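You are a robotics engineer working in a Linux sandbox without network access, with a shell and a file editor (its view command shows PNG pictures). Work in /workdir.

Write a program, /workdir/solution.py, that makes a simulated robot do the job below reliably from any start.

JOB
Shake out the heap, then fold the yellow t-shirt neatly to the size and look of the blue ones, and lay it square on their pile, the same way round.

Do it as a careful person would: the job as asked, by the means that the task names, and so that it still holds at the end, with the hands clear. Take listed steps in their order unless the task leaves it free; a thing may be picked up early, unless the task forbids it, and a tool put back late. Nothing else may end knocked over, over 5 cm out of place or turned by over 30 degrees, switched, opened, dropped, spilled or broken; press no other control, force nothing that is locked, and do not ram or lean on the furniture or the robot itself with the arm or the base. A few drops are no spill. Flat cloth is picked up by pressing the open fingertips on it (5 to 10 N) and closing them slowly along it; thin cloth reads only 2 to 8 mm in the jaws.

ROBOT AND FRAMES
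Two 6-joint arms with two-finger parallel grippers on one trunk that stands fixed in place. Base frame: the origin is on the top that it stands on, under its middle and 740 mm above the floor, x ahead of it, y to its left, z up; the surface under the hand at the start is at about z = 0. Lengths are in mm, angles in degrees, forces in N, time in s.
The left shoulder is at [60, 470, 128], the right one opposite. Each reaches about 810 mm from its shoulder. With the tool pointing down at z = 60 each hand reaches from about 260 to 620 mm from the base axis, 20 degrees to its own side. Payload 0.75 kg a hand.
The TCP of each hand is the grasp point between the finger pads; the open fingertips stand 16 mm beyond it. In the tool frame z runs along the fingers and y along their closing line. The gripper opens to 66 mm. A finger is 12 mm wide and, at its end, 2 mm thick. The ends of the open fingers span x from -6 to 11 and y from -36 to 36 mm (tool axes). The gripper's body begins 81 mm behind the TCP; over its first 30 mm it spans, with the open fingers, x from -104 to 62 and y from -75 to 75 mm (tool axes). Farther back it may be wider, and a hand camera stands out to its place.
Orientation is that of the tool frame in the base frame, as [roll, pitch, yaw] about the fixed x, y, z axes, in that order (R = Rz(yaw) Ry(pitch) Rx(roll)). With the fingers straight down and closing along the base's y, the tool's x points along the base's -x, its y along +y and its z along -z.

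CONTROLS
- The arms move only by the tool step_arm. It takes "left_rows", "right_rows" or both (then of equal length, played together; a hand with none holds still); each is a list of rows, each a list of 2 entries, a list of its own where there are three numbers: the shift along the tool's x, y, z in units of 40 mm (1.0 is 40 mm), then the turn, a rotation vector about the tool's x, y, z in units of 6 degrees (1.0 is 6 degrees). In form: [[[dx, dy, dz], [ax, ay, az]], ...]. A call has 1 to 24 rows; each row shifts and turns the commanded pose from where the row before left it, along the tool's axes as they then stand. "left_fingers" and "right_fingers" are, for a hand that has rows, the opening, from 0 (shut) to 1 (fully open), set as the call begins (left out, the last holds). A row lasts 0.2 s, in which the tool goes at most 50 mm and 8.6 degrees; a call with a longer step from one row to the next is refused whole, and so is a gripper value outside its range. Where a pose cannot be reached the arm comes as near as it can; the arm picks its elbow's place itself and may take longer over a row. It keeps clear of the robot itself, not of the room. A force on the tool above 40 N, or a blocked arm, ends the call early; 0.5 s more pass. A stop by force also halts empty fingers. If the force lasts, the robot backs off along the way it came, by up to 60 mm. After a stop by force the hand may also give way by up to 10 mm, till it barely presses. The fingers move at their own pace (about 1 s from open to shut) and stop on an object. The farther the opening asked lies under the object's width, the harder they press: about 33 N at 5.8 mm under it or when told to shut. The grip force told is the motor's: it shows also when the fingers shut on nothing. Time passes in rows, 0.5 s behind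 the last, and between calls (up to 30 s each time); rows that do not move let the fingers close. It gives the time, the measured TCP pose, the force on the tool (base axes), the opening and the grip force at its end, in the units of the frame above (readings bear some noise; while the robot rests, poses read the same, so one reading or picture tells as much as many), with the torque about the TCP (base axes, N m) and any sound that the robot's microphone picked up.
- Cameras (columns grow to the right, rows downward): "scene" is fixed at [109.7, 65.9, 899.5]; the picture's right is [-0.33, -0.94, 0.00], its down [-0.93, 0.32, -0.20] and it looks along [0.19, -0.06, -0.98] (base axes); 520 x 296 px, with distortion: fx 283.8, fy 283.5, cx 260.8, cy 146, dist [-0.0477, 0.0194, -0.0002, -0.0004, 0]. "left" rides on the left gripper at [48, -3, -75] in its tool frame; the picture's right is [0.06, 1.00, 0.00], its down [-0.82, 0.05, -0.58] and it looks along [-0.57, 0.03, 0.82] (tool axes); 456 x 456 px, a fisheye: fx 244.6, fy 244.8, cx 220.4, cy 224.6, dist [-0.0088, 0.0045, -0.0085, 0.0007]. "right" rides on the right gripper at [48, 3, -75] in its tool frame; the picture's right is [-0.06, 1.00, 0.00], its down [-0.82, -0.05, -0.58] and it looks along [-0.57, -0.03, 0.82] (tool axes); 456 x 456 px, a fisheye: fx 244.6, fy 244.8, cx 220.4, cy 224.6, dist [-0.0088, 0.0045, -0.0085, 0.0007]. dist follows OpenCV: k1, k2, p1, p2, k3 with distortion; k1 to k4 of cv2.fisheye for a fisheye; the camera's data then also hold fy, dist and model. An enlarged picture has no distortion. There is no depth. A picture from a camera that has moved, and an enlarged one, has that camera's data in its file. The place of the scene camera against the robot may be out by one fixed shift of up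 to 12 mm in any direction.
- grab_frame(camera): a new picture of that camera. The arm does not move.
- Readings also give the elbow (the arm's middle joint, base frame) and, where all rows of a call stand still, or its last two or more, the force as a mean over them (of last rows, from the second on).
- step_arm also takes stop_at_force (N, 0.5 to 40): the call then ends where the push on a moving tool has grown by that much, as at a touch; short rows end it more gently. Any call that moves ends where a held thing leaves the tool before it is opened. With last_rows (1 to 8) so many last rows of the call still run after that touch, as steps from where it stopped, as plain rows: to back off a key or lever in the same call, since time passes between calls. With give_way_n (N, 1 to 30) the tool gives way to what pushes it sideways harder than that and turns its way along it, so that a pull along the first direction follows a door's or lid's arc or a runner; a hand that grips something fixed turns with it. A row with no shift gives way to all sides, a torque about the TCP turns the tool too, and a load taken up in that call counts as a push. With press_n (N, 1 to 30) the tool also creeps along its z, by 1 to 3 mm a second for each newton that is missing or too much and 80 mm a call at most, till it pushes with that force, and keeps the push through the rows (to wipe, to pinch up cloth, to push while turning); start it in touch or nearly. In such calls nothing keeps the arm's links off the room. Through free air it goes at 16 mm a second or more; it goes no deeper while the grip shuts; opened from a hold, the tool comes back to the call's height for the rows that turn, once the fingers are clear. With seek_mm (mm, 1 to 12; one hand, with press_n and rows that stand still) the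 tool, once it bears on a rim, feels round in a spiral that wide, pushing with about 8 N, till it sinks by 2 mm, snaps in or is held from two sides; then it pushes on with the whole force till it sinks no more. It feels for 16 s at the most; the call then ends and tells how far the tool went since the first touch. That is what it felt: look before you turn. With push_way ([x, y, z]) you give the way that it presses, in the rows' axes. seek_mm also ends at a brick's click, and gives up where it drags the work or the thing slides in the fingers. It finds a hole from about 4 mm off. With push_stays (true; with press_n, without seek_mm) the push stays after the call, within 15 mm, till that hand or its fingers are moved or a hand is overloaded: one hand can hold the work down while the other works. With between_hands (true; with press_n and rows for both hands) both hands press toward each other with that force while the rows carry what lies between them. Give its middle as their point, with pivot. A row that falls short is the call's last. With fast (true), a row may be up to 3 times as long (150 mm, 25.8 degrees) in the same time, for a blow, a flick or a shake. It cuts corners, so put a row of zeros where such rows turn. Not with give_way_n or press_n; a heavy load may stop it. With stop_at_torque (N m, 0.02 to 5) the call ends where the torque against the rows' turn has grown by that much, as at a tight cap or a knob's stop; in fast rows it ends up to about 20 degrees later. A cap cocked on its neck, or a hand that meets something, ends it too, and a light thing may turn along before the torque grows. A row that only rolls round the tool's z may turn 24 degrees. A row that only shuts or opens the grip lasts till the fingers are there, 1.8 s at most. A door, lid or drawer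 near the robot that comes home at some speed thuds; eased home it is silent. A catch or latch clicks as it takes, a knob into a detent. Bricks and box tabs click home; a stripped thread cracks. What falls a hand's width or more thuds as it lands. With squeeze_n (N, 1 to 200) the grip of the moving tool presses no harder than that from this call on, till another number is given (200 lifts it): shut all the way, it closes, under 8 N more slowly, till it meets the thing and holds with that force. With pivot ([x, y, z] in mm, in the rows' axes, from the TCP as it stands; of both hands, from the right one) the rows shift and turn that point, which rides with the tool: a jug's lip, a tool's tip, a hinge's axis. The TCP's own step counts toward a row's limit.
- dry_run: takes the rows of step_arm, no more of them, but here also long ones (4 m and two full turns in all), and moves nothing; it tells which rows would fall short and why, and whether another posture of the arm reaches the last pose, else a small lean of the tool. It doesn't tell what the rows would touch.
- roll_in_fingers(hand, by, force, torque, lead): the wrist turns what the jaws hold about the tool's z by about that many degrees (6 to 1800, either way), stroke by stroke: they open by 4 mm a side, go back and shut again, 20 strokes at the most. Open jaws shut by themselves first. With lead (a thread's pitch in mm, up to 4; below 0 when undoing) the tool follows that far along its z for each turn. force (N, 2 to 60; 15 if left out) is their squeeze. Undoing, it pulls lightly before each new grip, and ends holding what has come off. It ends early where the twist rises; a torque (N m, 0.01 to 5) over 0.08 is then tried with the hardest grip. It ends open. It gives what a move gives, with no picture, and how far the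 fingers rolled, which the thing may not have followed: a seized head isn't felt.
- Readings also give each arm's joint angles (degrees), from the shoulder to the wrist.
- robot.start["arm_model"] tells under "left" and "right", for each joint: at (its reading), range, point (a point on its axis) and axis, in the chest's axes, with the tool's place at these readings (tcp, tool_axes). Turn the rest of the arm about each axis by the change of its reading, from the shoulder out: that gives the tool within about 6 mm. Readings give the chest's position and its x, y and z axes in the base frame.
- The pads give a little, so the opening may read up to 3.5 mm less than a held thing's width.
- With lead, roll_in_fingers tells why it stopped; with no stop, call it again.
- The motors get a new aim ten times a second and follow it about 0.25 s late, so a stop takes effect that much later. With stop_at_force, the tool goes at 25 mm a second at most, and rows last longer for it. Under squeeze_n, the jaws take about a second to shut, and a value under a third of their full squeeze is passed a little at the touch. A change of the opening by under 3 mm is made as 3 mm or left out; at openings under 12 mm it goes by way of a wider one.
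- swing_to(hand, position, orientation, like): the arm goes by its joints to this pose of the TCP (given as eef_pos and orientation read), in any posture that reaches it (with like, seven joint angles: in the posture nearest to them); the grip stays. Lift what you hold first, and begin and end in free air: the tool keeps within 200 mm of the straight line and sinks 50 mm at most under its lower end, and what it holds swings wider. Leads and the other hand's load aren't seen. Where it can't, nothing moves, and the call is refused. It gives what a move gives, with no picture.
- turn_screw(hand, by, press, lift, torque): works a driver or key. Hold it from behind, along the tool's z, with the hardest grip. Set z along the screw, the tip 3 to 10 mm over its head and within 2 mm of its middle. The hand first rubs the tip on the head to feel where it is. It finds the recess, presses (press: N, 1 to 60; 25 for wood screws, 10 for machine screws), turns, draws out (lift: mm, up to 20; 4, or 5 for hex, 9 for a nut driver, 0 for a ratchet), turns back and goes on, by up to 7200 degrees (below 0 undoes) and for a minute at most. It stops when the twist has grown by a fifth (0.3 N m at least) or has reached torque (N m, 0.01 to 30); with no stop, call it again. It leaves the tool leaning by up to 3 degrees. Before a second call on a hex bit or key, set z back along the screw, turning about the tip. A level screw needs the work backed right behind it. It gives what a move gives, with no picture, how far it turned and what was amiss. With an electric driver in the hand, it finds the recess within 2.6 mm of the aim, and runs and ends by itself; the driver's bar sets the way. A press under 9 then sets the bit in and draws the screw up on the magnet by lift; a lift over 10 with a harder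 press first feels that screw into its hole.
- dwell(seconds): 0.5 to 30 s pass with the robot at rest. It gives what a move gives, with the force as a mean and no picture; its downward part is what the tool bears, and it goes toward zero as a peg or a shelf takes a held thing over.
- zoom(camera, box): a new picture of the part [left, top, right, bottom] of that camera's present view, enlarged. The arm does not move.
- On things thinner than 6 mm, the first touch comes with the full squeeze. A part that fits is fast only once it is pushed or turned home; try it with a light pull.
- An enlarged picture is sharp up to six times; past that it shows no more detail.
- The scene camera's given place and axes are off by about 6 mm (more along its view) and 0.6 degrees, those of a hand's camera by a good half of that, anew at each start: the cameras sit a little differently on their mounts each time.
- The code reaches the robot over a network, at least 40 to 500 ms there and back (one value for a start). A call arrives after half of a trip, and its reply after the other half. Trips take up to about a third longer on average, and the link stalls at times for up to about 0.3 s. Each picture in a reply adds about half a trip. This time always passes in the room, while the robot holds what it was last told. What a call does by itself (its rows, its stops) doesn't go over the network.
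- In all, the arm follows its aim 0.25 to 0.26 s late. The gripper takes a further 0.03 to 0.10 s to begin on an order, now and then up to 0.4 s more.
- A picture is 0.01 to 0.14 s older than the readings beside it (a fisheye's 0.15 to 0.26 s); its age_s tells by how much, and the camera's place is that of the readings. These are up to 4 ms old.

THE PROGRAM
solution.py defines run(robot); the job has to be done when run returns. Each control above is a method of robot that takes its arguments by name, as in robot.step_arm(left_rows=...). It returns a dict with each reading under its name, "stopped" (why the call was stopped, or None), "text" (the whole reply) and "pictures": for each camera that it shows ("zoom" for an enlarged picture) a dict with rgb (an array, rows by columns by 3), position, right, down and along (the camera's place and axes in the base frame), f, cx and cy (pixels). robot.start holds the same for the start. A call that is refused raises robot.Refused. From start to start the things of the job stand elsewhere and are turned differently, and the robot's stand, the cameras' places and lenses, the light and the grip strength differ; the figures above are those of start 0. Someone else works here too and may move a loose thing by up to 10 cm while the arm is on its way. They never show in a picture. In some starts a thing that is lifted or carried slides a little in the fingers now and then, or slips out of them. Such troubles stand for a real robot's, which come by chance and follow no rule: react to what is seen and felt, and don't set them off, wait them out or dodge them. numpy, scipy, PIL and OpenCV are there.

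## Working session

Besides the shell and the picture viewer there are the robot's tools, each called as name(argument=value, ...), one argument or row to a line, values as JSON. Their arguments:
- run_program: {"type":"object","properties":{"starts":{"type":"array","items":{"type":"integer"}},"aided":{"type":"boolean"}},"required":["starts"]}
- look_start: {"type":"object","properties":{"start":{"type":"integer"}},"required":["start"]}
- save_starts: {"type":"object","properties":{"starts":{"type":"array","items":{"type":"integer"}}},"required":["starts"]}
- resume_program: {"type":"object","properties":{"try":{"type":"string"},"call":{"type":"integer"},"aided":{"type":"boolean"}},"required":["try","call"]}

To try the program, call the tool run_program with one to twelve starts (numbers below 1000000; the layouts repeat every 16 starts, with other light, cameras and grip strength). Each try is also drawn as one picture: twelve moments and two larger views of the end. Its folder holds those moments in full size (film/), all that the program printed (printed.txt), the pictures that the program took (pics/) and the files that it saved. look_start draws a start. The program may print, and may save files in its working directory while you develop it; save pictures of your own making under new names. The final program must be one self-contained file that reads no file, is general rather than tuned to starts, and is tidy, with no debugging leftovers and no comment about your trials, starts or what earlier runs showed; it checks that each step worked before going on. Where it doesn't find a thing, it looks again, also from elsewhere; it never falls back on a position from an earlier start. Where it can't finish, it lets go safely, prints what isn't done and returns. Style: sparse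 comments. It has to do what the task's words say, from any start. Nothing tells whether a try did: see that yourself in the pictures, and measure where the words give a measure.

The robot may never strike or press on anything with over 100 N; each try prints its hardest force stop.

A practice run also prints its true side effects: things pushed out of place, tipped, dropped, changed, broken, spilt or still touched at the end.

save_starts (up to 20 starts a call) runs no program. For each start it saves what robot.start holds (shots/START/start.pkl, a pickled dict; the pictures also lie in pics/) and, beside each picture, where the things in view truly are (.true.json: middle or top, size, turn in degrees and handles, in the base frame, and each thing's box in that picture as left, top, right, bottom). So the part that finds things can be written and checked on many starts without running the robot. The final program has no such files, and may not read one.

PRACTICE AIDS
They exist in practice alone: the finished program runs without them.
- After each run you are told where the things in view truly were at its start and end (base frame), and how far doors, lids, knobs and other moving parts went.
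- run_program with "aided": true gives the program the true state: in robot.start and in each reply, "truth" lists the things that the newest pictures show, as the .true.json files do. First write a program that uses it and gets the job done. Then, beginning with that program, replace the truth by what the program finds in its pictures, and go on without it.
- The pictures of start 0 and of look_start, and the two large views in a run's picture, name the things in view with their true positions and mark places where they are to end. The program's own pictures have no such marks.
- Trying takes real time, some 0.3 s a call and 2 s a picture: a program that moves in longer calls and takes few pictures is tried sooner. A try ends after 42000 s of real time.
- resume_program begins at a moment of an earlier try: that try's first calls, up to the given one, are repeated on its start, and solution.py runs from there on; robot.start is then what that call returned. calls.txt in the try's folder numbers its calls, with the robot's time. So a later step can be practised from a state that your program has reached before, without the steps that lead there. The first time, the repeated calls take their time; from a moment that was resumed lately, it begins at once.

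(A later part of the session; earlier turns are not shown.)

View /workdir/tmp/m.png

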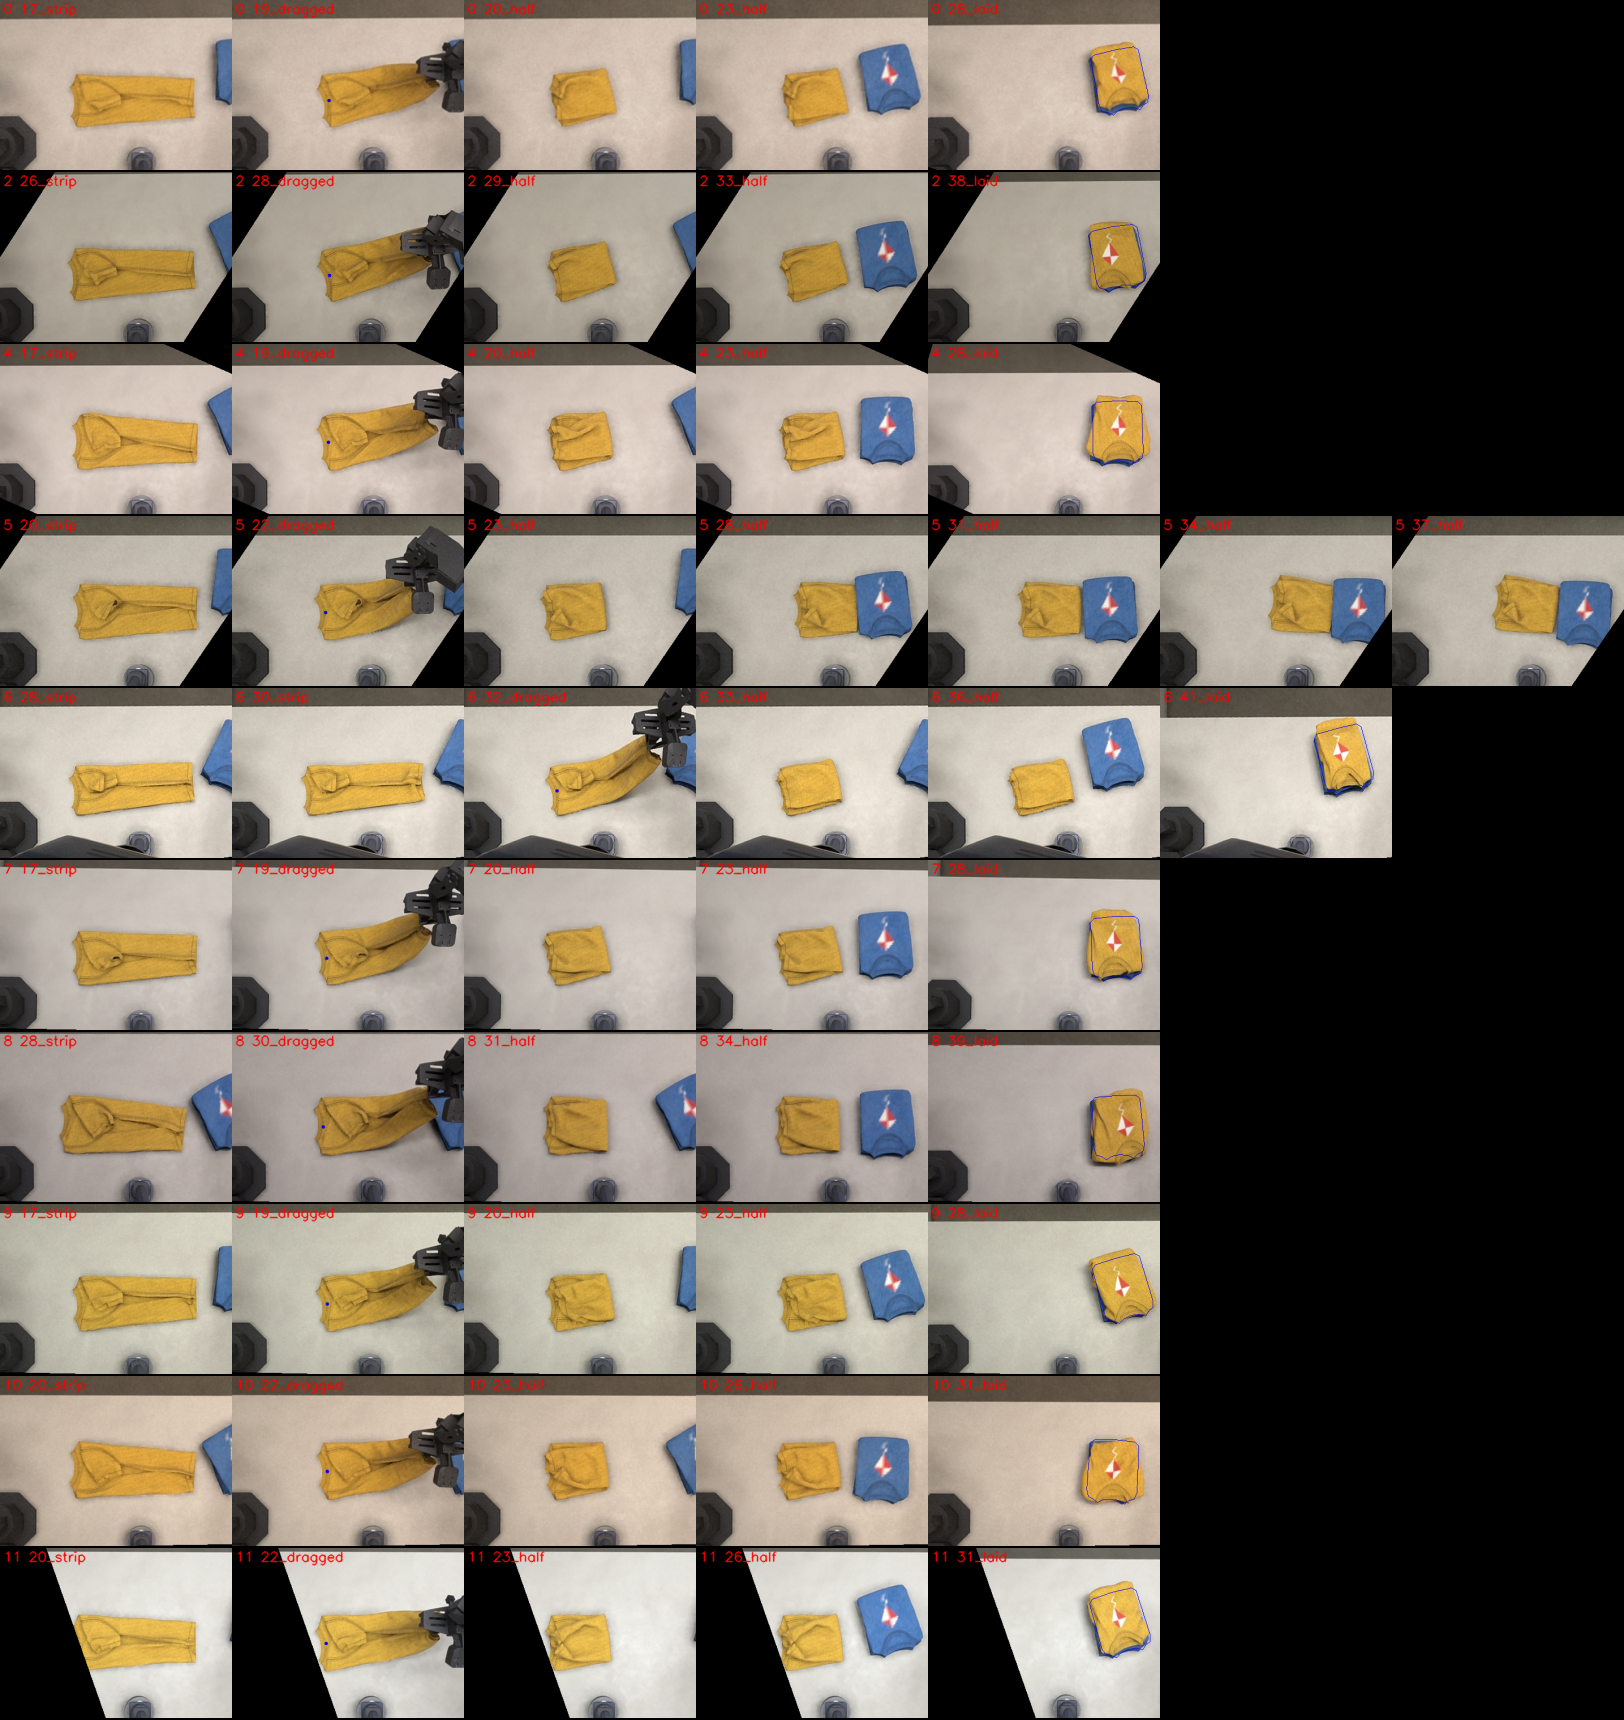

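```bash
cd /workdir && cat dev/ends.py; python3 dev/ends.py 30; for s in 0 2 4 6 7 8 9 10 11; do echo "== $s"; grep -A1 -E '> (half|laid|strip)' runs/030_start$s/log.txt | grep -v '^--' | cut -c1-250; done
```

```text
import pickle,numpy as np,sys,glob
for f in ('a_head',): exec(open(f'/workdir/src/{f}.py').read())
for d in sorted(glob.glob('/workdir/runs/%03d_*'%int(sys.argv[1])),key=lambda d:int(d.split('start')[-1])):
    R=pickle.load(open(d+'/rec.pkl','rb')); T=R[-1]['truth']
    if not T: continue
    Y=[t for t in T if 'yellow' in t['name']]; B=sorted([t for t in T if 'blue' in t['name']],key=lambda t:-t['centre'][2])
    if not Y or not B or Y[0]['centre'][2]<40: continue
    Y=Y[0]; B=B[0]; M=np.array([along(B['yaw']-90),along(B['yaw'])]); loc=lambda p:(np.array(p)[...,:2]-B['centre'][:2])@M.T
    C=loc(Y['corners']); C=C[np.argsort((np.degrees(np.arctan2(C[:,1],C[:,0])))%360)]
    print(d.split('start')[-1].rjust(3),'ctr',loc(Y['centre']).round().astype(int),'neck',loc(Y['neck']).round().astype(int),'FL,BL,BR,FR',C.round().astype(int).tolist(),'top',Y['top_z'],Y['centre'][2],Y['lies_open'],'hem',loc(Y['own_corners'])[:2].round().astype(int).tolist(),'slv',loc(Y['own_corners'])[2:].round().astype(int).tolist())
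  0 ctr [26 -2] neck [-81   1] FL,BL,BR,FR [[123, 73], [-74, 89], [-76, -93], [112, -71]] top 83.0 58.0 0.25 hem [[-73, -28], [-56, 11]] slv [[-28, -54], [-11, 33]]
  2 ctr [22  4] neck [-96  25] FL,BL,BR,FR [[121, 75], [-86, 103], [-94, -77], [102, -67]] top 83.0 59.0 0.27 hem [[-62, -6], [-36, 1]] slv [[-43, -43], [-27, 34]]
  4 ctr [15 -6] neck [-92 -12] FL,BL,BR,FR [[122, 69], [-76, 97], [-74, -113], [111, -78]] top 80.0 58.0 0.28 hem [[-73, -76], [-76, 38]] slv [[-65, -13], [-41, 15]]
  6 ctr [29 -2] neck [-94  11] FL,BL,BR,FR [[125, 70], [-84, 85], [-93, -77], [112, -66]] top 85.0 60.0 0.24 hem [[-53, -18], [-18, -6]] slv [[-48, -59], [10, 10]]
  7 ctr [18  7] neck [-101    8] FL,BL,BR,FR [[115, 78], [-91, 96], [-87, -94], [123, -43]] top 83.0 57.0 0.28 hem [[-69, -48], [-42, 30]] slv [[-49, -9], [-49, 35]]
  8 ctr [ 13 -12] neck [-111  -56] FL,BL,BR,FR [[92, 74], [-107, 89], [-102, -96], [106, -89]] top 93.0 56.0 0.3 hem [[-40, -56], [-60, 45]] slv [[-99, -19], [-4, 6]]
  9 ctr [29  4] neck [-104   -5] FL,BL,BR,FR [[119, 91], [-117, 50], [-91, -99], [114, -69]] top 85.0 59.0 0.29 hem [[-28, -44], [2, 54]] slv [[-42, -20], [-2, 18]]
 10 ctr [3 2] neck [-101   -4] FL,BL,BR,FR [[99, 72], [-91, 98], [-77, -108], [113, -61]] top 90.0 58.0 0.28 hem [[-78, -71], [-101, 62]] slv [[-93, 18], [-45, 16]]
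 11 ctr [34  3] neck [-89   2] FL,BL,BR,FR [[126, 71], [-79, 90], [-64, -93], [120, -79]] top 87.0 59.0 0.27 hem [[-48, -14], [-33, 42]] slv [[-42, -39], [-1, 45]]
== 0
<v17> strip 439 [182, 165, 142] 2.2
    truth {'own_corners': [[213, -181, 16], [236, -176, 6], [275, 163, 7], [198, 150, 8]], 'neck': [215, 234, 2], 'lies_open': 0.47, 'top_z': 31, 'corners': [[291, -190, 6], [307, 223, 9], [125, 227, 7], [152, -190, 7]]}
<v20> half 217 [182, 165] 2.1 -79
    truth {'own_corners': [[210, 184, 5], [231, 172, 12], [283, 114, 7], [209, 87, 8]], 'neck': [211, 171, 2], 'lies_open': 0.25, 'top_z': 47, 'corners': [[327, -2, 11], [304, 178, 7], [125, 151, 7], [169, -42, 11]]}
<v23> half 217 [182, 165] 2.2 -79
    truth {'own_corners': [[210, 184, 5], [231, 172, 12], [283, 114, 7], [209, 87, 8]], 'neck': [211, 171, 2], 'lies_open': 0.25, 'top_z': 47, 'corners': [[327, -2, 11], [304, 178, 7], [125, 151, 7], [169, -42, 11]]}
<v28> laid [  5.  -7.  17. -12.  20.  20.] 3.6 1.1 [([282.0, -180.0, 31.0], 12.0), ([271.0, -191.0, 10.0], 9.0)]
    truth {'own_corners': [[218, -223, 46], [226, -181, 44], [267, -238, 73], [265, -150, 72]], 'neck': [204, -196, 43], 'lies_open': 0.25, 'top_z': 83, 'corners': [[407, -225, 61], [389, -84, 62], [191, -109, 49], [229, -287, 50]]}
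== 2
<v26> strip 445 [181, 160, 138] 1.4
    truth {'own_corners': [[204, -182, 17], [238, -183, 17], [277, 153, 9], [174, 152, 11]], 'neck': [198, 230, 2], 'lies_open': 0.46, 'top_z': 34, 'corners': [[279, -192, 3], [293, 220, 2], [119, 224, 11], [151, -198, 5]]}
<v29> half 223 [181, 160] 0.9 -75
    truth {'own_corners': [[194, 163, 7], [231, 169, 15], [280, 109, 8], [181, 91, 8]], 'neck': [187, 166, 2], 'lies_open': 0.25, 'top_z': 44, 'corners': [[314, -7, 27], [280, 178, 2], [111, 146, 10], [172, -48, 14]]}
<v33> half 223 [182, 161] 0.7 -76
    truth {'own_corners': [[194, 163, 7], [231, 169, 15], [280, 109, 8], [181, 91, 8]], 'neck': [187, 166, 2], 'lies_open': 0.25, 'top_z': 44, 'corners': [[314, -7, 27], [280, 178, 2], [111, 146, 10], [172, -48, 14]]}
<v38> laid [ 14.  11.  21. -11.  -1.  20.] 2.6 -2.7 [([260.0, -176.0, 31.0], 10.0), ([249.0, -187.0, 10.0], 7.0)]
    truth {'own_corners': [[200, -192, 46], [224, -182, 43], [225, -226, 62], [229, -146, 60]], 'neck': [161, -167, 43], 'lies_open': 0.26, 'top_z': 83, 'corners': [[370, -228, 71], [367, -83, 69], [158, -89, 39], [181, -268, 52]]}
== 4
<v17> strip 439 [196, 168, 142] 4.0
    truth {'own_corners': [[206, -182, 20], [252, -179, 8], [294, 168, 10], [203, 152, 21]], 'neck': [243, 224, 2], 'lies_open': 0.47, 'top_z': 34, 'corners': [[296, -197, 11], [327, 214, 1], [146, 219, 9], [165, -194, 9]]}
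<v20> half 217 [196, 172] 2.6 -82
    truth {'own_corners': [[211, 182, 5], [248, 178, 13], [292, 133, 8], [201, 117, 13]], 'neck': [233, 180, 2], 'lies_open': 0.26, 'top_z': 50, 'corners': [[334, 0, 8], [315, 185, 1], [139, 159, 9], [176, -20, 7]]}
<v23> half 217 [196, 172] 2.3 -82
    truth {'own_corners': [[211, 182, 5], [248, 178, 13], [292, 133, 8], [201, 117, 13]], 'neck': [233, 180, 2], 'lies_open': 0.26, 'top_z': 50, 'corners': [[334, 0, 8], [315, 185, 1], [139, 159, 9], [176, -20, 7]]}
<v28> laid [-18.  15.   4. -16.  12.  19.] 3.8 -2.1 [([269.0, -168.0, 31.0], 1.0), ([259.0, -171.0, 10.0], -2.0)]
    truth {'own_corners': [[198, -244, 55], [193, -131, 49], [205, -181, 43], [229, -152, 47]], 'neck': [178, -180, 43], 'lies_open': 0.28, 'top_z': 79, 'corners': [[381, -245, 75], [392, -100, 60], [193, -72, 43], [197, -281, 55]]}
== 6
<v28> strip 434 [172, 154, 141] 3.1
    truth {'own_corners': [[226, -182, 17], [257, -174, 8], [281, 175, 11], [190, 137, 28]], 'neck': [198, 236, 2], 'lies_open': 0.45, 'top_z': 36, 'corners': [[301, -184, 2], [283, 231, 1], [118, 228, 10], [167, -191, 11]]}
<v30> strip 430 [173, 154, 139] 3.0
    truth {'own_corners': [[233, -170, 12], [256, -163, 11], [281, 175, 11], [190, 136, 28]], 'neck': [198, 236, 2], 'lies_open': 0.45, 'top_z': 36, 'corners': [[296, -181, 2], [283, 231, 1], [118, 228, 10], [167, -187, 10]]}
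<v33> half 217 [173, 159] 7.0 -78
    truth {'own_corners': [[206, 198, 5], [223, 187, 12], [283, 144, 10], [197, 109, 22]], 'neck': [193, 192, 2], 'lies_open': 0.24, 'top_z': 47, 'corners': [[302, 12, 5], [275, 201, 1], [114, 175, 8], [164, -23, 11]]}
<v36> half 217 [173, 159] 6.6 -78
    truth {'own_corners': [[206, 198, 5], [223, 187, 12], [283, 144, 10], [197, 109, 22]], 'neck': [193, 192, 2], 'lies_open': 0.24, 'top_z': 47, 'corners': [[302, 12, 5], [275, 201, 1], [114, 175, 8], [164, -23, 11]]}
<v41> laid [ 18. -13.  21. -18.   4.  32.] 2.5 -0.3 [([317.0, -155.0, 31.0], 14.0), ([306.0, -166.0, 10.0], 11.0)]
    truth {'own_corners': [[270, -185, 45], [300, -165, 44], [283, -223, 49], [323, -142, 64]], 'neck': [223, -166, 43], 'lies_open': 0.24, 'top_z': 85, 'corners': [[440, -191, 78], [419, -56, 69], [214, -93, 42], [244, -251, 51]]}
== 7
<v17> strip 440 [188, 165, 142] 1.8
    truth {'own_corners': [[239, -186, 21], [262, -168, 5], [274, 166, 8], [195, 141, 12]], 'neck': [242, 232, 2], 'lies_open': 0.48, 'top_z': 49, 'corners': [[313, -193, 7], [325, 226, 6], [138, 220, 8], [184, -192, 4]]}
<v20> half 220 [188, 170] 3.7 -79
    truth {'own_corners': [[237, 209, 5], [260, 181, 12], [277, 141, 7], [205, 109, 11]], 'neck': [237, 203, 2], 'lies_open': 0.26, 'top_z': 43, 'corners': [[345, 19, 13], [318, 210, 4], [137, 176, 7], [185, -18, 9]]}
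<v23> half 220 [188, 170] 3.9 -79
    truth {'own_corners': [[237, 209, 5], [260, 181, 12], [277, 141, 7], [205, 109, 11]], 'neck': [237, 203, 2], 'lies_open': 0.26, 'top_z': 43, 'corners': [[345, 19, 13], [318, 210, 4], [137, 176, 7], [185, -18, 9]]}
<v28> laid [-0. 13. 25. -8.  6. 25.] 1.0 0.8 [([281.0, -161.0, 31.0], 6.0), ([270.0, -167.0, 10.0], 4.0)]
    truth {'own_corners': [[218, -216, 43], [236, -135, 43], [234, -175, 56], [230, -131, 48]], 'neck': [180, -164, 46], 'lies_open': 0.27, 'top_z': 85, 'corners': [[408, -191, 50], [387, -74, 76], [182, -74, 55], [204, -263, 50]]}
== 8
<v28> strip 442 [202, 183, 154] 2.8
    truth {'own_corners': [[221, -154, 14], [229, -129, 6], [275, 216, 9], [200, 154, 25]], 'neck': [252, 262, 2], 'lies_open': 0.5, 'top_z': 34, 'corners': [[334, 245, 3], [147, 261, 10], [145, -149, 9], [286, -166, 12]]}
<v31> half 226 [202, 186] 2.0 -90
    truth {'own_corners': [[239, 194, 5], [243, 107, 13], [272, 150, 7], [197, 96, 18]], 'neck': [247, 196, 2], 'lies_open': 0.28, 'top_z': 47, 'corners': [[314, -9, 21], [329, 182, 2], [137, 185, 18], [141, -14, 25]]}
<v34> half 226 [202, 186] 2.0 -90
    truth {'own_corners': [[239, 194, 5], [243, 107, 13], [272, 150, 7], [197, 96, 18]], 'neck': [247, 196, 2], 'lies_open': 0.28, 'top_z': 47, 'corners': [[314, -9, 21], [329, 182, 2], [137, 185, 18], [141, -14, 25]]}
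<v39> laid [ -5.  -6.  -5. -21. -18.  18.] 7.9 -2.7 [([231.0, -173.0, 31.0], 3.0), ([219.0, -178.0, 10.0], 2.0)]
    truth {'own_corners': [[195, -231, 45], [170, -131, 43], [133, -197, 43], [227, -167, 47]], 'neck': [124, -234, 43], 'lies_open': 0.3, 'top_z': 93, 'corners': [[341, -256, 70], [319, -95, 67], [120, -91, 31], [143, -283, 21]]}
== 9
<v17> strip 436 [191, 170, 147] 1.7
    truth {'own_corners': [[253, -201, 21], [255, -186, 6], [286, 156, 12], [203, 146, 12]], 'neck': [230, 216, 2], 'lies_open': 0.49, 'top_z': 31, 'corners': [[314, -205, 13], [322, 207, 6], [133, 203, 17], [172, -208, 5]]}
<v20> half 231 [191, 175] 1.1 -83
    truth {'own_corners': [[232, 168, 9], [224, 98, 16], [289, 127, 11], [203, 109, 10]], 'neck': [228, 180, 2], 'lies_open': 0.28, 'top_z': 47, 'corners': [[330, -11, 8], [318, 181, 5], [132, 162, 13], [171, -42, 32]]}
<v23> half 231 [191, 174] 1.2 -83
    truth {'own_corners': [[232, 168, 9], [224, 98, 16], [289, 127, 11], [203, 109, 10]], 'neck': [228, 180, 2], 'lies_open': 0.28, 'top_z': 47, 'corners': [[330, -11, 8], [318, 181, 5], [132, 162, 13], [171, -42, 32]]}
<v28> laid [-6. -5. 21.  1.  2. 21.] 14.6 5.7 [([283.0, -202.0, 31.0], 17.0), ([273.0, -213.0, 10.0], 14.0)]
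    truth {'own_corners': [[268, -253, 45], [270, -150, 43], [248, -234, 44], [275, -185, 43]], 'neck': [184, -237, 43], 'lies_open': 0.29, 'top_z': 85, 'corners': [[411, -236, 60], [371, -81, 64], [157, -188, 39], [223, -323, 50]]}
== 10
<v20> strip 444 [195, 174, 147] 2.7
    truth {'own_corners': [[231, -179, 17], [245, -166, 7], [288, 189, 9], [203, 150, 27]], 'neck': [250, 236, 2], 'lies_open': 0.49, 'top_z': 29, 'corners': [[342, 218, 8], [143, 227, 7], [167, -176, 4], [306, -189, 3]]}
<v23> half 220 [196, 176] 1.7 -84
    truth {'own_corners': [[244, 211, 3], [249, 188, 11], [285, 156, 6], [197, 121, 12]], 'neck': [242, 196, 2], 'lies_open': 0.26, 'top_z': 44, 'corners': [[340, 15, 9], [335, 192, 5], [137, 174, 6], [181, -11, 15]]}
<v26> half 219 [196, 176] 1.7 -84
    truth {'own_corners': [[244, 211, 3], [249, 188, 11], [285, 156, 6], [197, 121, 12]], 'neck': [242, 196, 2], 'lies_open': 0.26, 'top_z': 44, 'corners': [[340, 15, 9], [335, 192, 5], [137, 174, 6], [181, -11, 15]]}
<v31> laid [-20.  16.  12. -16.  -6.   9.] 3.3 -0.3 [([241.0, -152.0, 31.0], -2.0), ([235.0, -147.0, 10.0], -6.0)]
    truth {'own_corners': [[161, -220, 52], [141, -88, 53], [147, -131, 48], [195, -135, 48]], 'neck': [139, -154, 47], 'lies_open': 0.27, 'top_z': 91, 'corners': [[351, -215, 69], [340, -85, 51], [156, -45, 36], [160, -258, 55]]}
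== 11
<v20> strip 440 [192, 168, 146] 4.5
    truth {'own_corners': [[238, -186, 21], [240, -182, 8], [296, 168, 5], [204, 147, 22]], 'neck': [232, 226, 2], 'lies_open': 0.48, 'top_z': 29, 'corners': [[305, -197, 2], [331, 211, 10], [141, 219, 5], [166, -198, 8]]}
<v23> half 222 [191, 170] 0.9 -85
    truth {'own_corners': [[232, 186, 5], [239, 174, 9], [298, 134, 5], [206, 118, 12]], 'neck': [230, 184, 2], 'lies_open': 0.26, 'top_z': 43, 'corners': [[334, 1, 6], [328, 180, 11], [140, 172, 5], [174, -27, 9]]}
<v26> half 222 [191, 170] 0.9 -85
    truth {'own_corners': [[232, 186, 5], [239, 174, 9], [298, 134, 5], [206, 118, 12]], 'neck': [230, 184, 2], 'lies_open': 0.26, 'top_z': 43, 'corners': [[334, 1, 6], [328, 180, 11], [140, 172, 5], [174, -27, 9]]}
<v31> laid [10. -4. 16. -1. 13. 26.] 7.6 2.6 [([305.0, -184.0, 31.0], 18.0), ([295.0, -193.0, 10.0], 15.0)]
    truth {'own_corners': [[263, -213, 47], [261, -154, 46], [277, -234, 57], [290, -142, 63]], 'neck': [219, -209, 43], 'lies_open': 0.26, 'top_z': 87, 'corners': [[442, -220, 67], [402, -78, 70], [202, -122, 48], [273, -292, 47]]}
```

View /workdir/tmp/m.png

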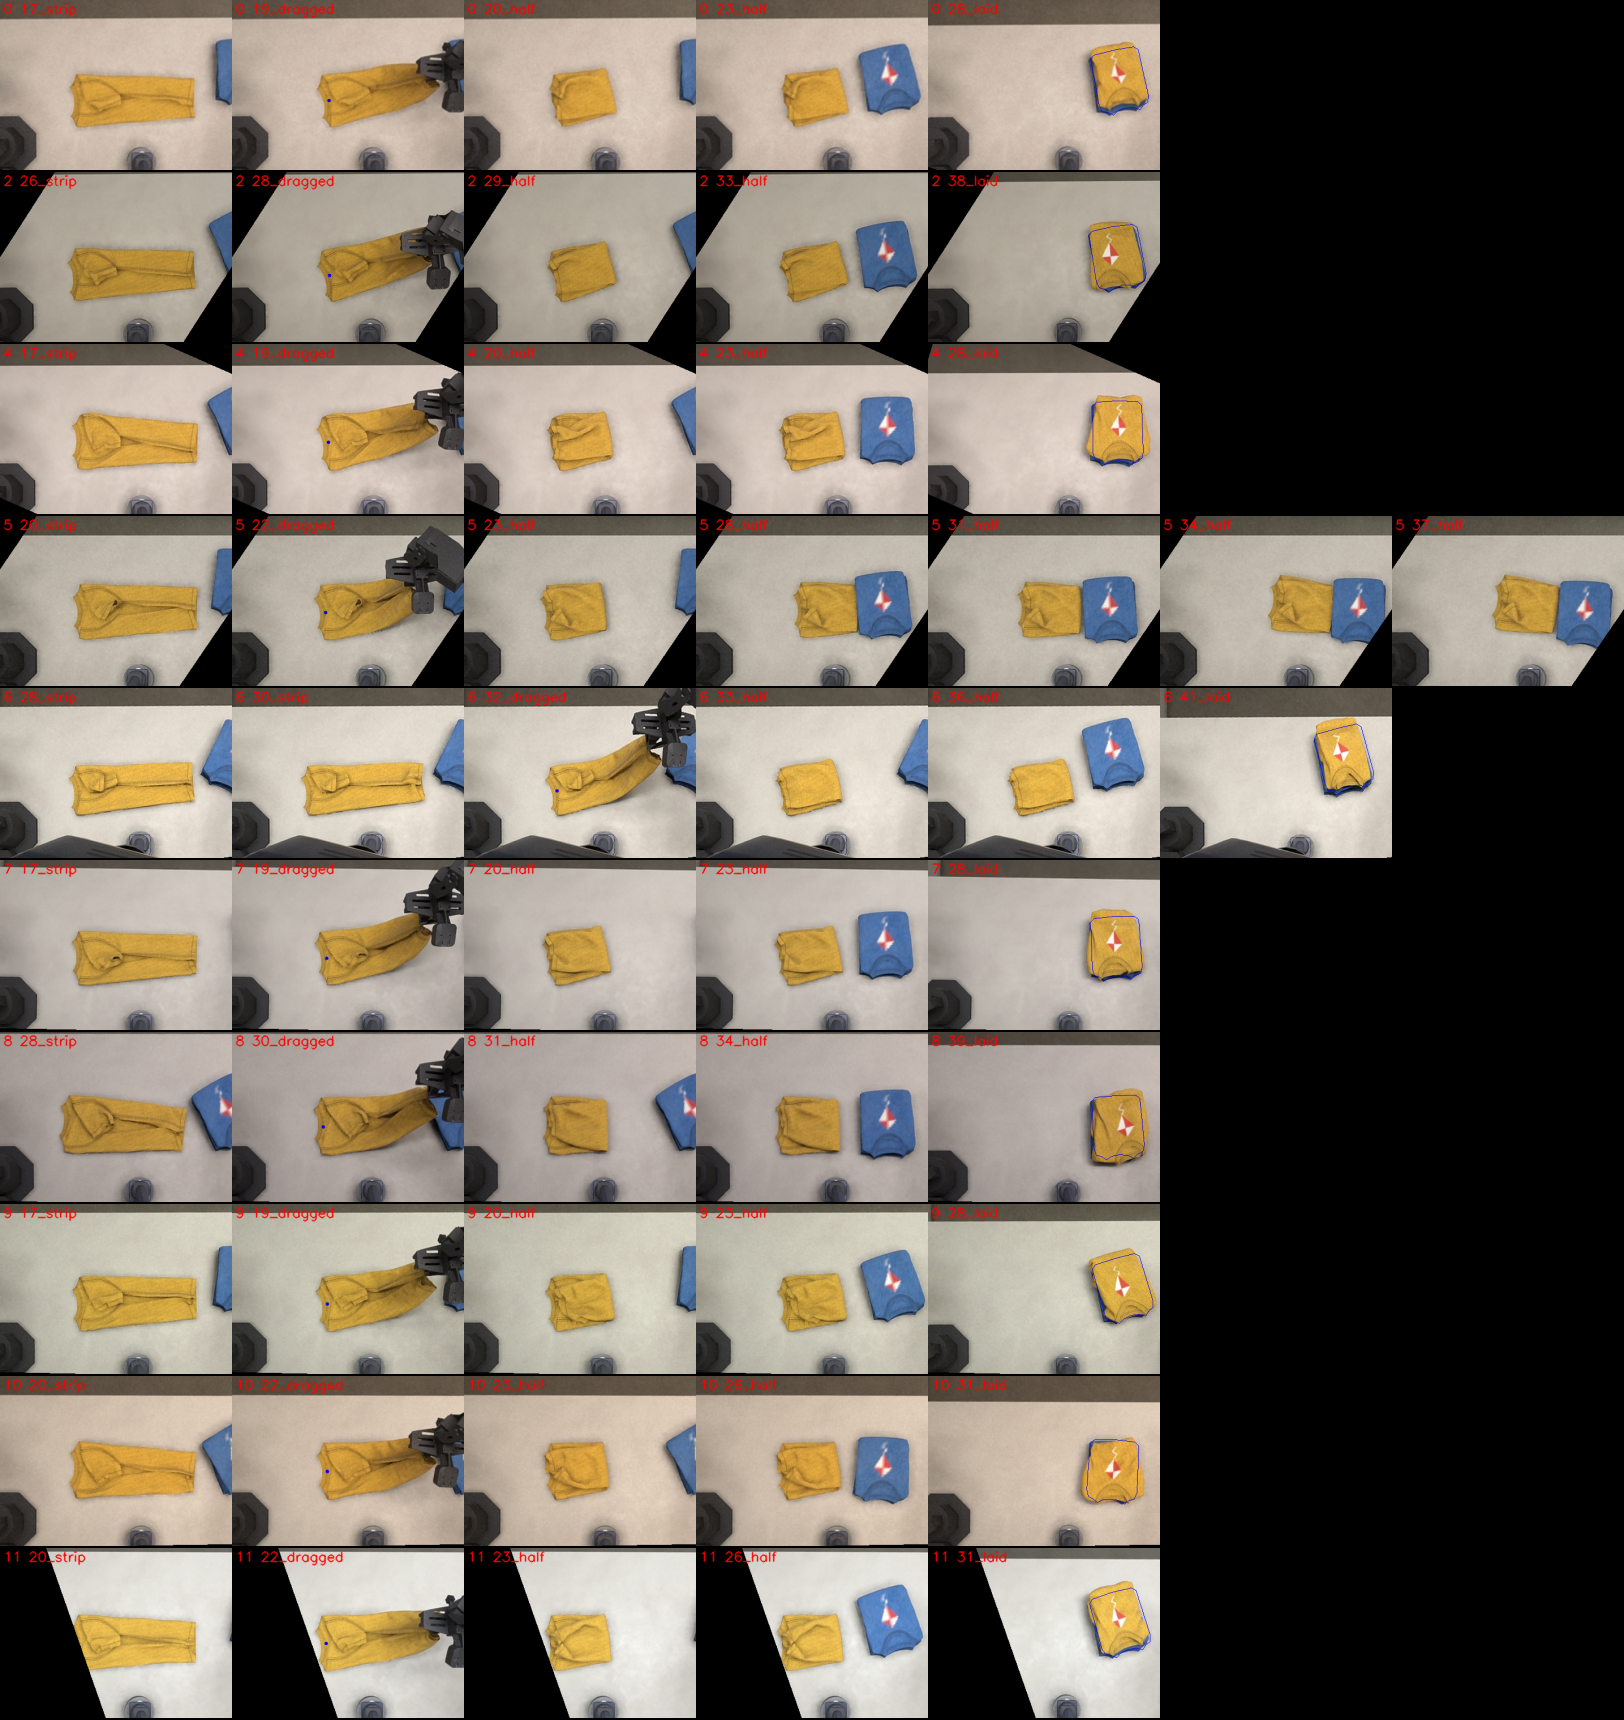

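```bash
cd /workdir && cat dev/zoomv.py; ls runs/030_start0 runs/030_start0/film; cat src_v2/e_hands.py | sed -n '/def pinch/,/def holds/p'; sed -n '/def lay_by_side/,$p' src_v2/e_open.py | head -5; diff src/e_open.py src_v2/e_open.py
```

```text
import sys,pickle,glob,cv2,numpy as np
for f in ('a_head','c_view'): exec(open(f'/workdir/src/{f}.py').read())
CELL=0.6
# usage: zoomv.py run:start:v[:half] ...   enlarged top views around the yellow shirt
ims=[]
for a in sys.argv[1:]:
    run,st,v,*r=a.split(':'); R=pickle.load(open('/workdir/runs/%03d_start%s/rec.pkl'%(int(run),st),'rb'))
    p=[x for x in R if x['v']==int(v)-1][-1]['pic']; V=TopView(p,(-50,600,-560,500),10.); c=V.places[V.yellow()]; c=(c.min(0)+c.max(0))/2; h=int(r[0]) if r else 140
    im=TopView(p,(c[0]-h,c[0]+h,c[1]-h,c[1]+h),10.).rgb[::-1,::-1,::-1]; im=cv2.resize(im,(480,480),interpolation=cv2.INTER_AREA); cv2.putText(im,a,(3,15),0,.55,(0,0,255),1,cv2.LINE_AA); ims.append(im)
n=min(4,len(ims))
while len(ims)%n: ims.append(np.zeros_like(ims[0]))
cv2.imwrite('/workdir/tmp/m.png',np.vstack([np.hstack(ims[i:i+n]) for i in range(0,len(ims),n)]))
runs/030_start0:
calls.txt
film
film.png
log.txt
pics
printed.txt
rec.pkl
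solution.py
v01_pile.png
v02_lie.png
v03_sight.png
v04_rope.png
v05_sight.png
v06_lie.png
v07_lay.png
v08_sight.png
v09_sight.png
v10_lie.png
v11_lay.png
v12_sight.png
v13_sight.png
v14_lie.png
v15_sight.png
v16_sight.png
v17_strip.png
v18_sight.png
v19_dragged.png
v20_half.png
v21_pile.png
v22_pile.png
v23_half.png
v24_sight.png
v25_sight.png
v26_grip_fold.png
v27_grip_fold.png
v28_laid.png
v29_pile.png
v30_pile.png

runs/030_start0/film:
00_0s.png
01_13s.png
02_27s.png
03_49s.png
04_70s.png
05_83s.png
06_101s.png
07_119s.png
08_143s.png
09_171s.png
10_190s.png
11_221s.png
    def pinch(self, grips, opening=OPENING, floor=0.0, height=0.0, travel=100.0, leans=None, shifts=None):
        """Pinch cloth of some height on a firm floor; grips gives each hand's place and wanted yaw."""
        arms, ways, yaws = self.arms, {}, {}
        for hand, (place, wanted) in grips.items():
            yaws[hand] = wanted if leans else grip_yaw(hand, place, wanted)
            behind = place + 20 * along(yaws[hand])
            x, y, z = arms.tip(hand)
            ways[hand] = [(x, y, max(z, floor + travel - 30)), (*behind, floor + travel),
                          (*behind, floor + height + HOVER)]
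        arms.move(ways, yaws, opening, rest=1, leans=leans or UPRIGHT)
        for hand, (place, _) in grips.items():
            self.sight(hand, place, floor + height + 4)
        aims = {h: grips[h][0] + (arms.tip(h, True) - arms.tip(h))[:2] for h in grips}
        arms.move({h: [(*aim, floor + height + 24), (*aim, floor + height / 4 + 9)] for h, aim in aims.items()}, pace=25)
        self.press(list(grips), LIGHT_PRESS if leans else PRESS)
        if not floor + height:
            for hand in grips:
                arms.offset[hand][2] += np.clip(arms.tip(hand)[2], -8, 8) / 2
        self.close(shifts or dict.fromkeys(grips, (0.0, 0.0)), LIGHT_PRESS if shifts else PRESS)
        self.check_hold(grips, Miss)

    def clamp(self, edges, inward, yaws, leans, bite, floor, height):
        """Close on all layers at an edge, the outer finger sweeping in beneath them."""
        opening = bite + 14
        grips = {h: (place + inward * (bite - opening / 2), yaws[h]) for h, place in edges.items()}
        self.pinch(grips, opening / 66, floor, height, leans=leans, shifts=dict.fromkeys(edges, inward * opening / 2))

    def press(self, hands, push):
        arms = self.arms
        for rows in (4, 3, 3, 4):
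            before = {h: arms.tip(h)[2] for h in hands}
            arms.stay(hands, rows, press_n=push)
            if all(arms.readings[h + "_force"][2] > push + 2 or before[h] - arms.tip(h)[2] < 2 for h in hands):
                return

    def close(self, shifts, push):
        arms = self.arms
        try:
            arms.play({h: [(arms.command[h][0] + np.r_[np.multiply(shift, part), 0], arms.command[h][1])
                           for part in (0.3, 0.6, 0.85, 1, 1)] for h, shift in shifts.items()}, 0.0, press_n=push)
        except Setback:
            arms.stay(list(shifts), 4, 0.0)

    def holds(self, hand):
11,12c11
< FOLD_LINE = np.array([(93, 45), (87, 411)], float)
< BRUSH = (-22, 0)
---
> FOLD_LINE = np.array([(97, 45), (70, 423)], float)
18c17
<     hem_line = -200.0
---
>     hem_line = -135.0
27c26
<             if flat and not face_up and np.abs(lie.beyond_fold(FOLD_LINE * (-lie.far, 1))).max() < 14:
---
>             if flat and not face_up and np.abs(lie.beyond_fold(FOLD_LINE * (-lie.far, 1))).max() < 17:
34c33
<                     self.lay_by_side(grips, shake=lie.fit < 0.935)
---
>                     self.lay_by(grips, SIDE_LINE, 262, shake=lie.fit < 0.935)
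99c98
<                         {"left": -60.0, "right": 70.0}, True, dict.fromkeys(HANDS, BRUSH))
---
>                         {"left": -60.0, "right": 70.0}, shake=True)
107c106
<         self.pinch({"left": ridge("left", place, heading(place - centre))}, floor=floor, travel=140)
---
>         self.pinch({"left": (place, heading(place - centre))}, floor=floor, travel=140)
120c119
<         self.pinch({"right": ridge("right", end, heading(held - end))})
---
>         self.pinch({"right": (end, heading(held - end))})
123,127d121
<     def lay_by_side(self, places, shake):
<         """Lay the shirt out flat by a shoulder and the hem's corner below it."""
<         way = heading(places["right"] - places["left"])
<         self.lay_by({h: ridge(h, place, way) for h, place in places.items()}, SIDE_LINE, 262, shake)
< 
131,134c125,126
<         out, down = lie.across * lie.far, lie.down
<         hem = self.edge_along(self.edge_along(hem, out) - out * (HEM_CORNER[0] - FOLD_LINE[1, 0]), down)
<         self.lay_by({"left": ridge("left", self.edge_along(top + 25 * down, -down) + 17 * down, heading(down)),
<                      "right": scoop("right", hem, -down, heading(out), -8 * down)}, FOLD_LINE, 238, False)
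---
>         self.lay_by({"left": self.edge_along(top + 25 * lie.down, -lie.down) + 17 * lie.down,
>                      "right": self.edge_along(hem - 25 * lie.down, lie.down) - 14 * lie.down}, FOLD_LINE, 246, False)
138,146c130,137
<         top, hem = (grips[h].place + grips[h].sweep for h in HANDS)
<         log("lay", top.round(), hem.round(), round(distance(top, hem)), view=self.scene, marks=[top, hem])
<         self.pinch(grips)
<         span = np.clip(distance(top, hem) - distance(*line), 0, 12) + line[1, 1] - line[0, 1] - 4
<         end = self.hem_line + HEM_CORNER[1] - line[1, 1]
<         ends = {"left": np.array([middle - line[0, 0], end + span]), "right": np.array([middle - line[1, 0], end])}
<         turn = wrap(heading(ends["right"] - ends["left"]) - heading(hem - top))
<         self.spread(ends, {h: self.arms.yaw[h] + turn for h in HANDS}, shake,
<                     {h: (0, -24) if grip.sweep.any() else BRUSH for h, grip in grips.items()})
---
>         way = heading(grips["right"] - grips["left"])
>         log("lay", grips, round(distance(*grips.values())), view=self.scene, marks=list(grips.values()))
>         self.pinch({h: (place, way) for h, place in grips.items()})
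>         span = np.clip(distance(*grips.values()) - distance(*line), 0, 12) + line[1, 1] - line[0, 1] - 4
>         ends = {"left": np.array([middle - line[0, 0], self.hem_line + span]),
>                 "right": np.array([middle - line[1, 0], self.hem_line])}
>         turn = wrap(heading(ends["right"] - ends["left"]) - way)
>         self.spread(ends, {h: self.arms.yaw[h] + turn for h in HANDS}, shake)
148c139
<     def spread(self, ends, yaws, shake, sweeps):
---
>     def spread(self, ends, yaws, shake):
164c155
<         self.release(sweeps, 0.35)
---
>         self.release(dict.fromkeys(HANDS, (-22, 0)), 0.35)
```

```bash
cd /workdir && python3 dev/zoomv.py 30:0:28:160 30:2:38:160 30:4:28:160 30:6:41:160 30:7:28:160 30:8:39:160 30:9:28:160 30:10:31:160 30:11:31:160 30:0:22:160 32:16:50:160 30:7:23:160
```

```text
(no output)
```

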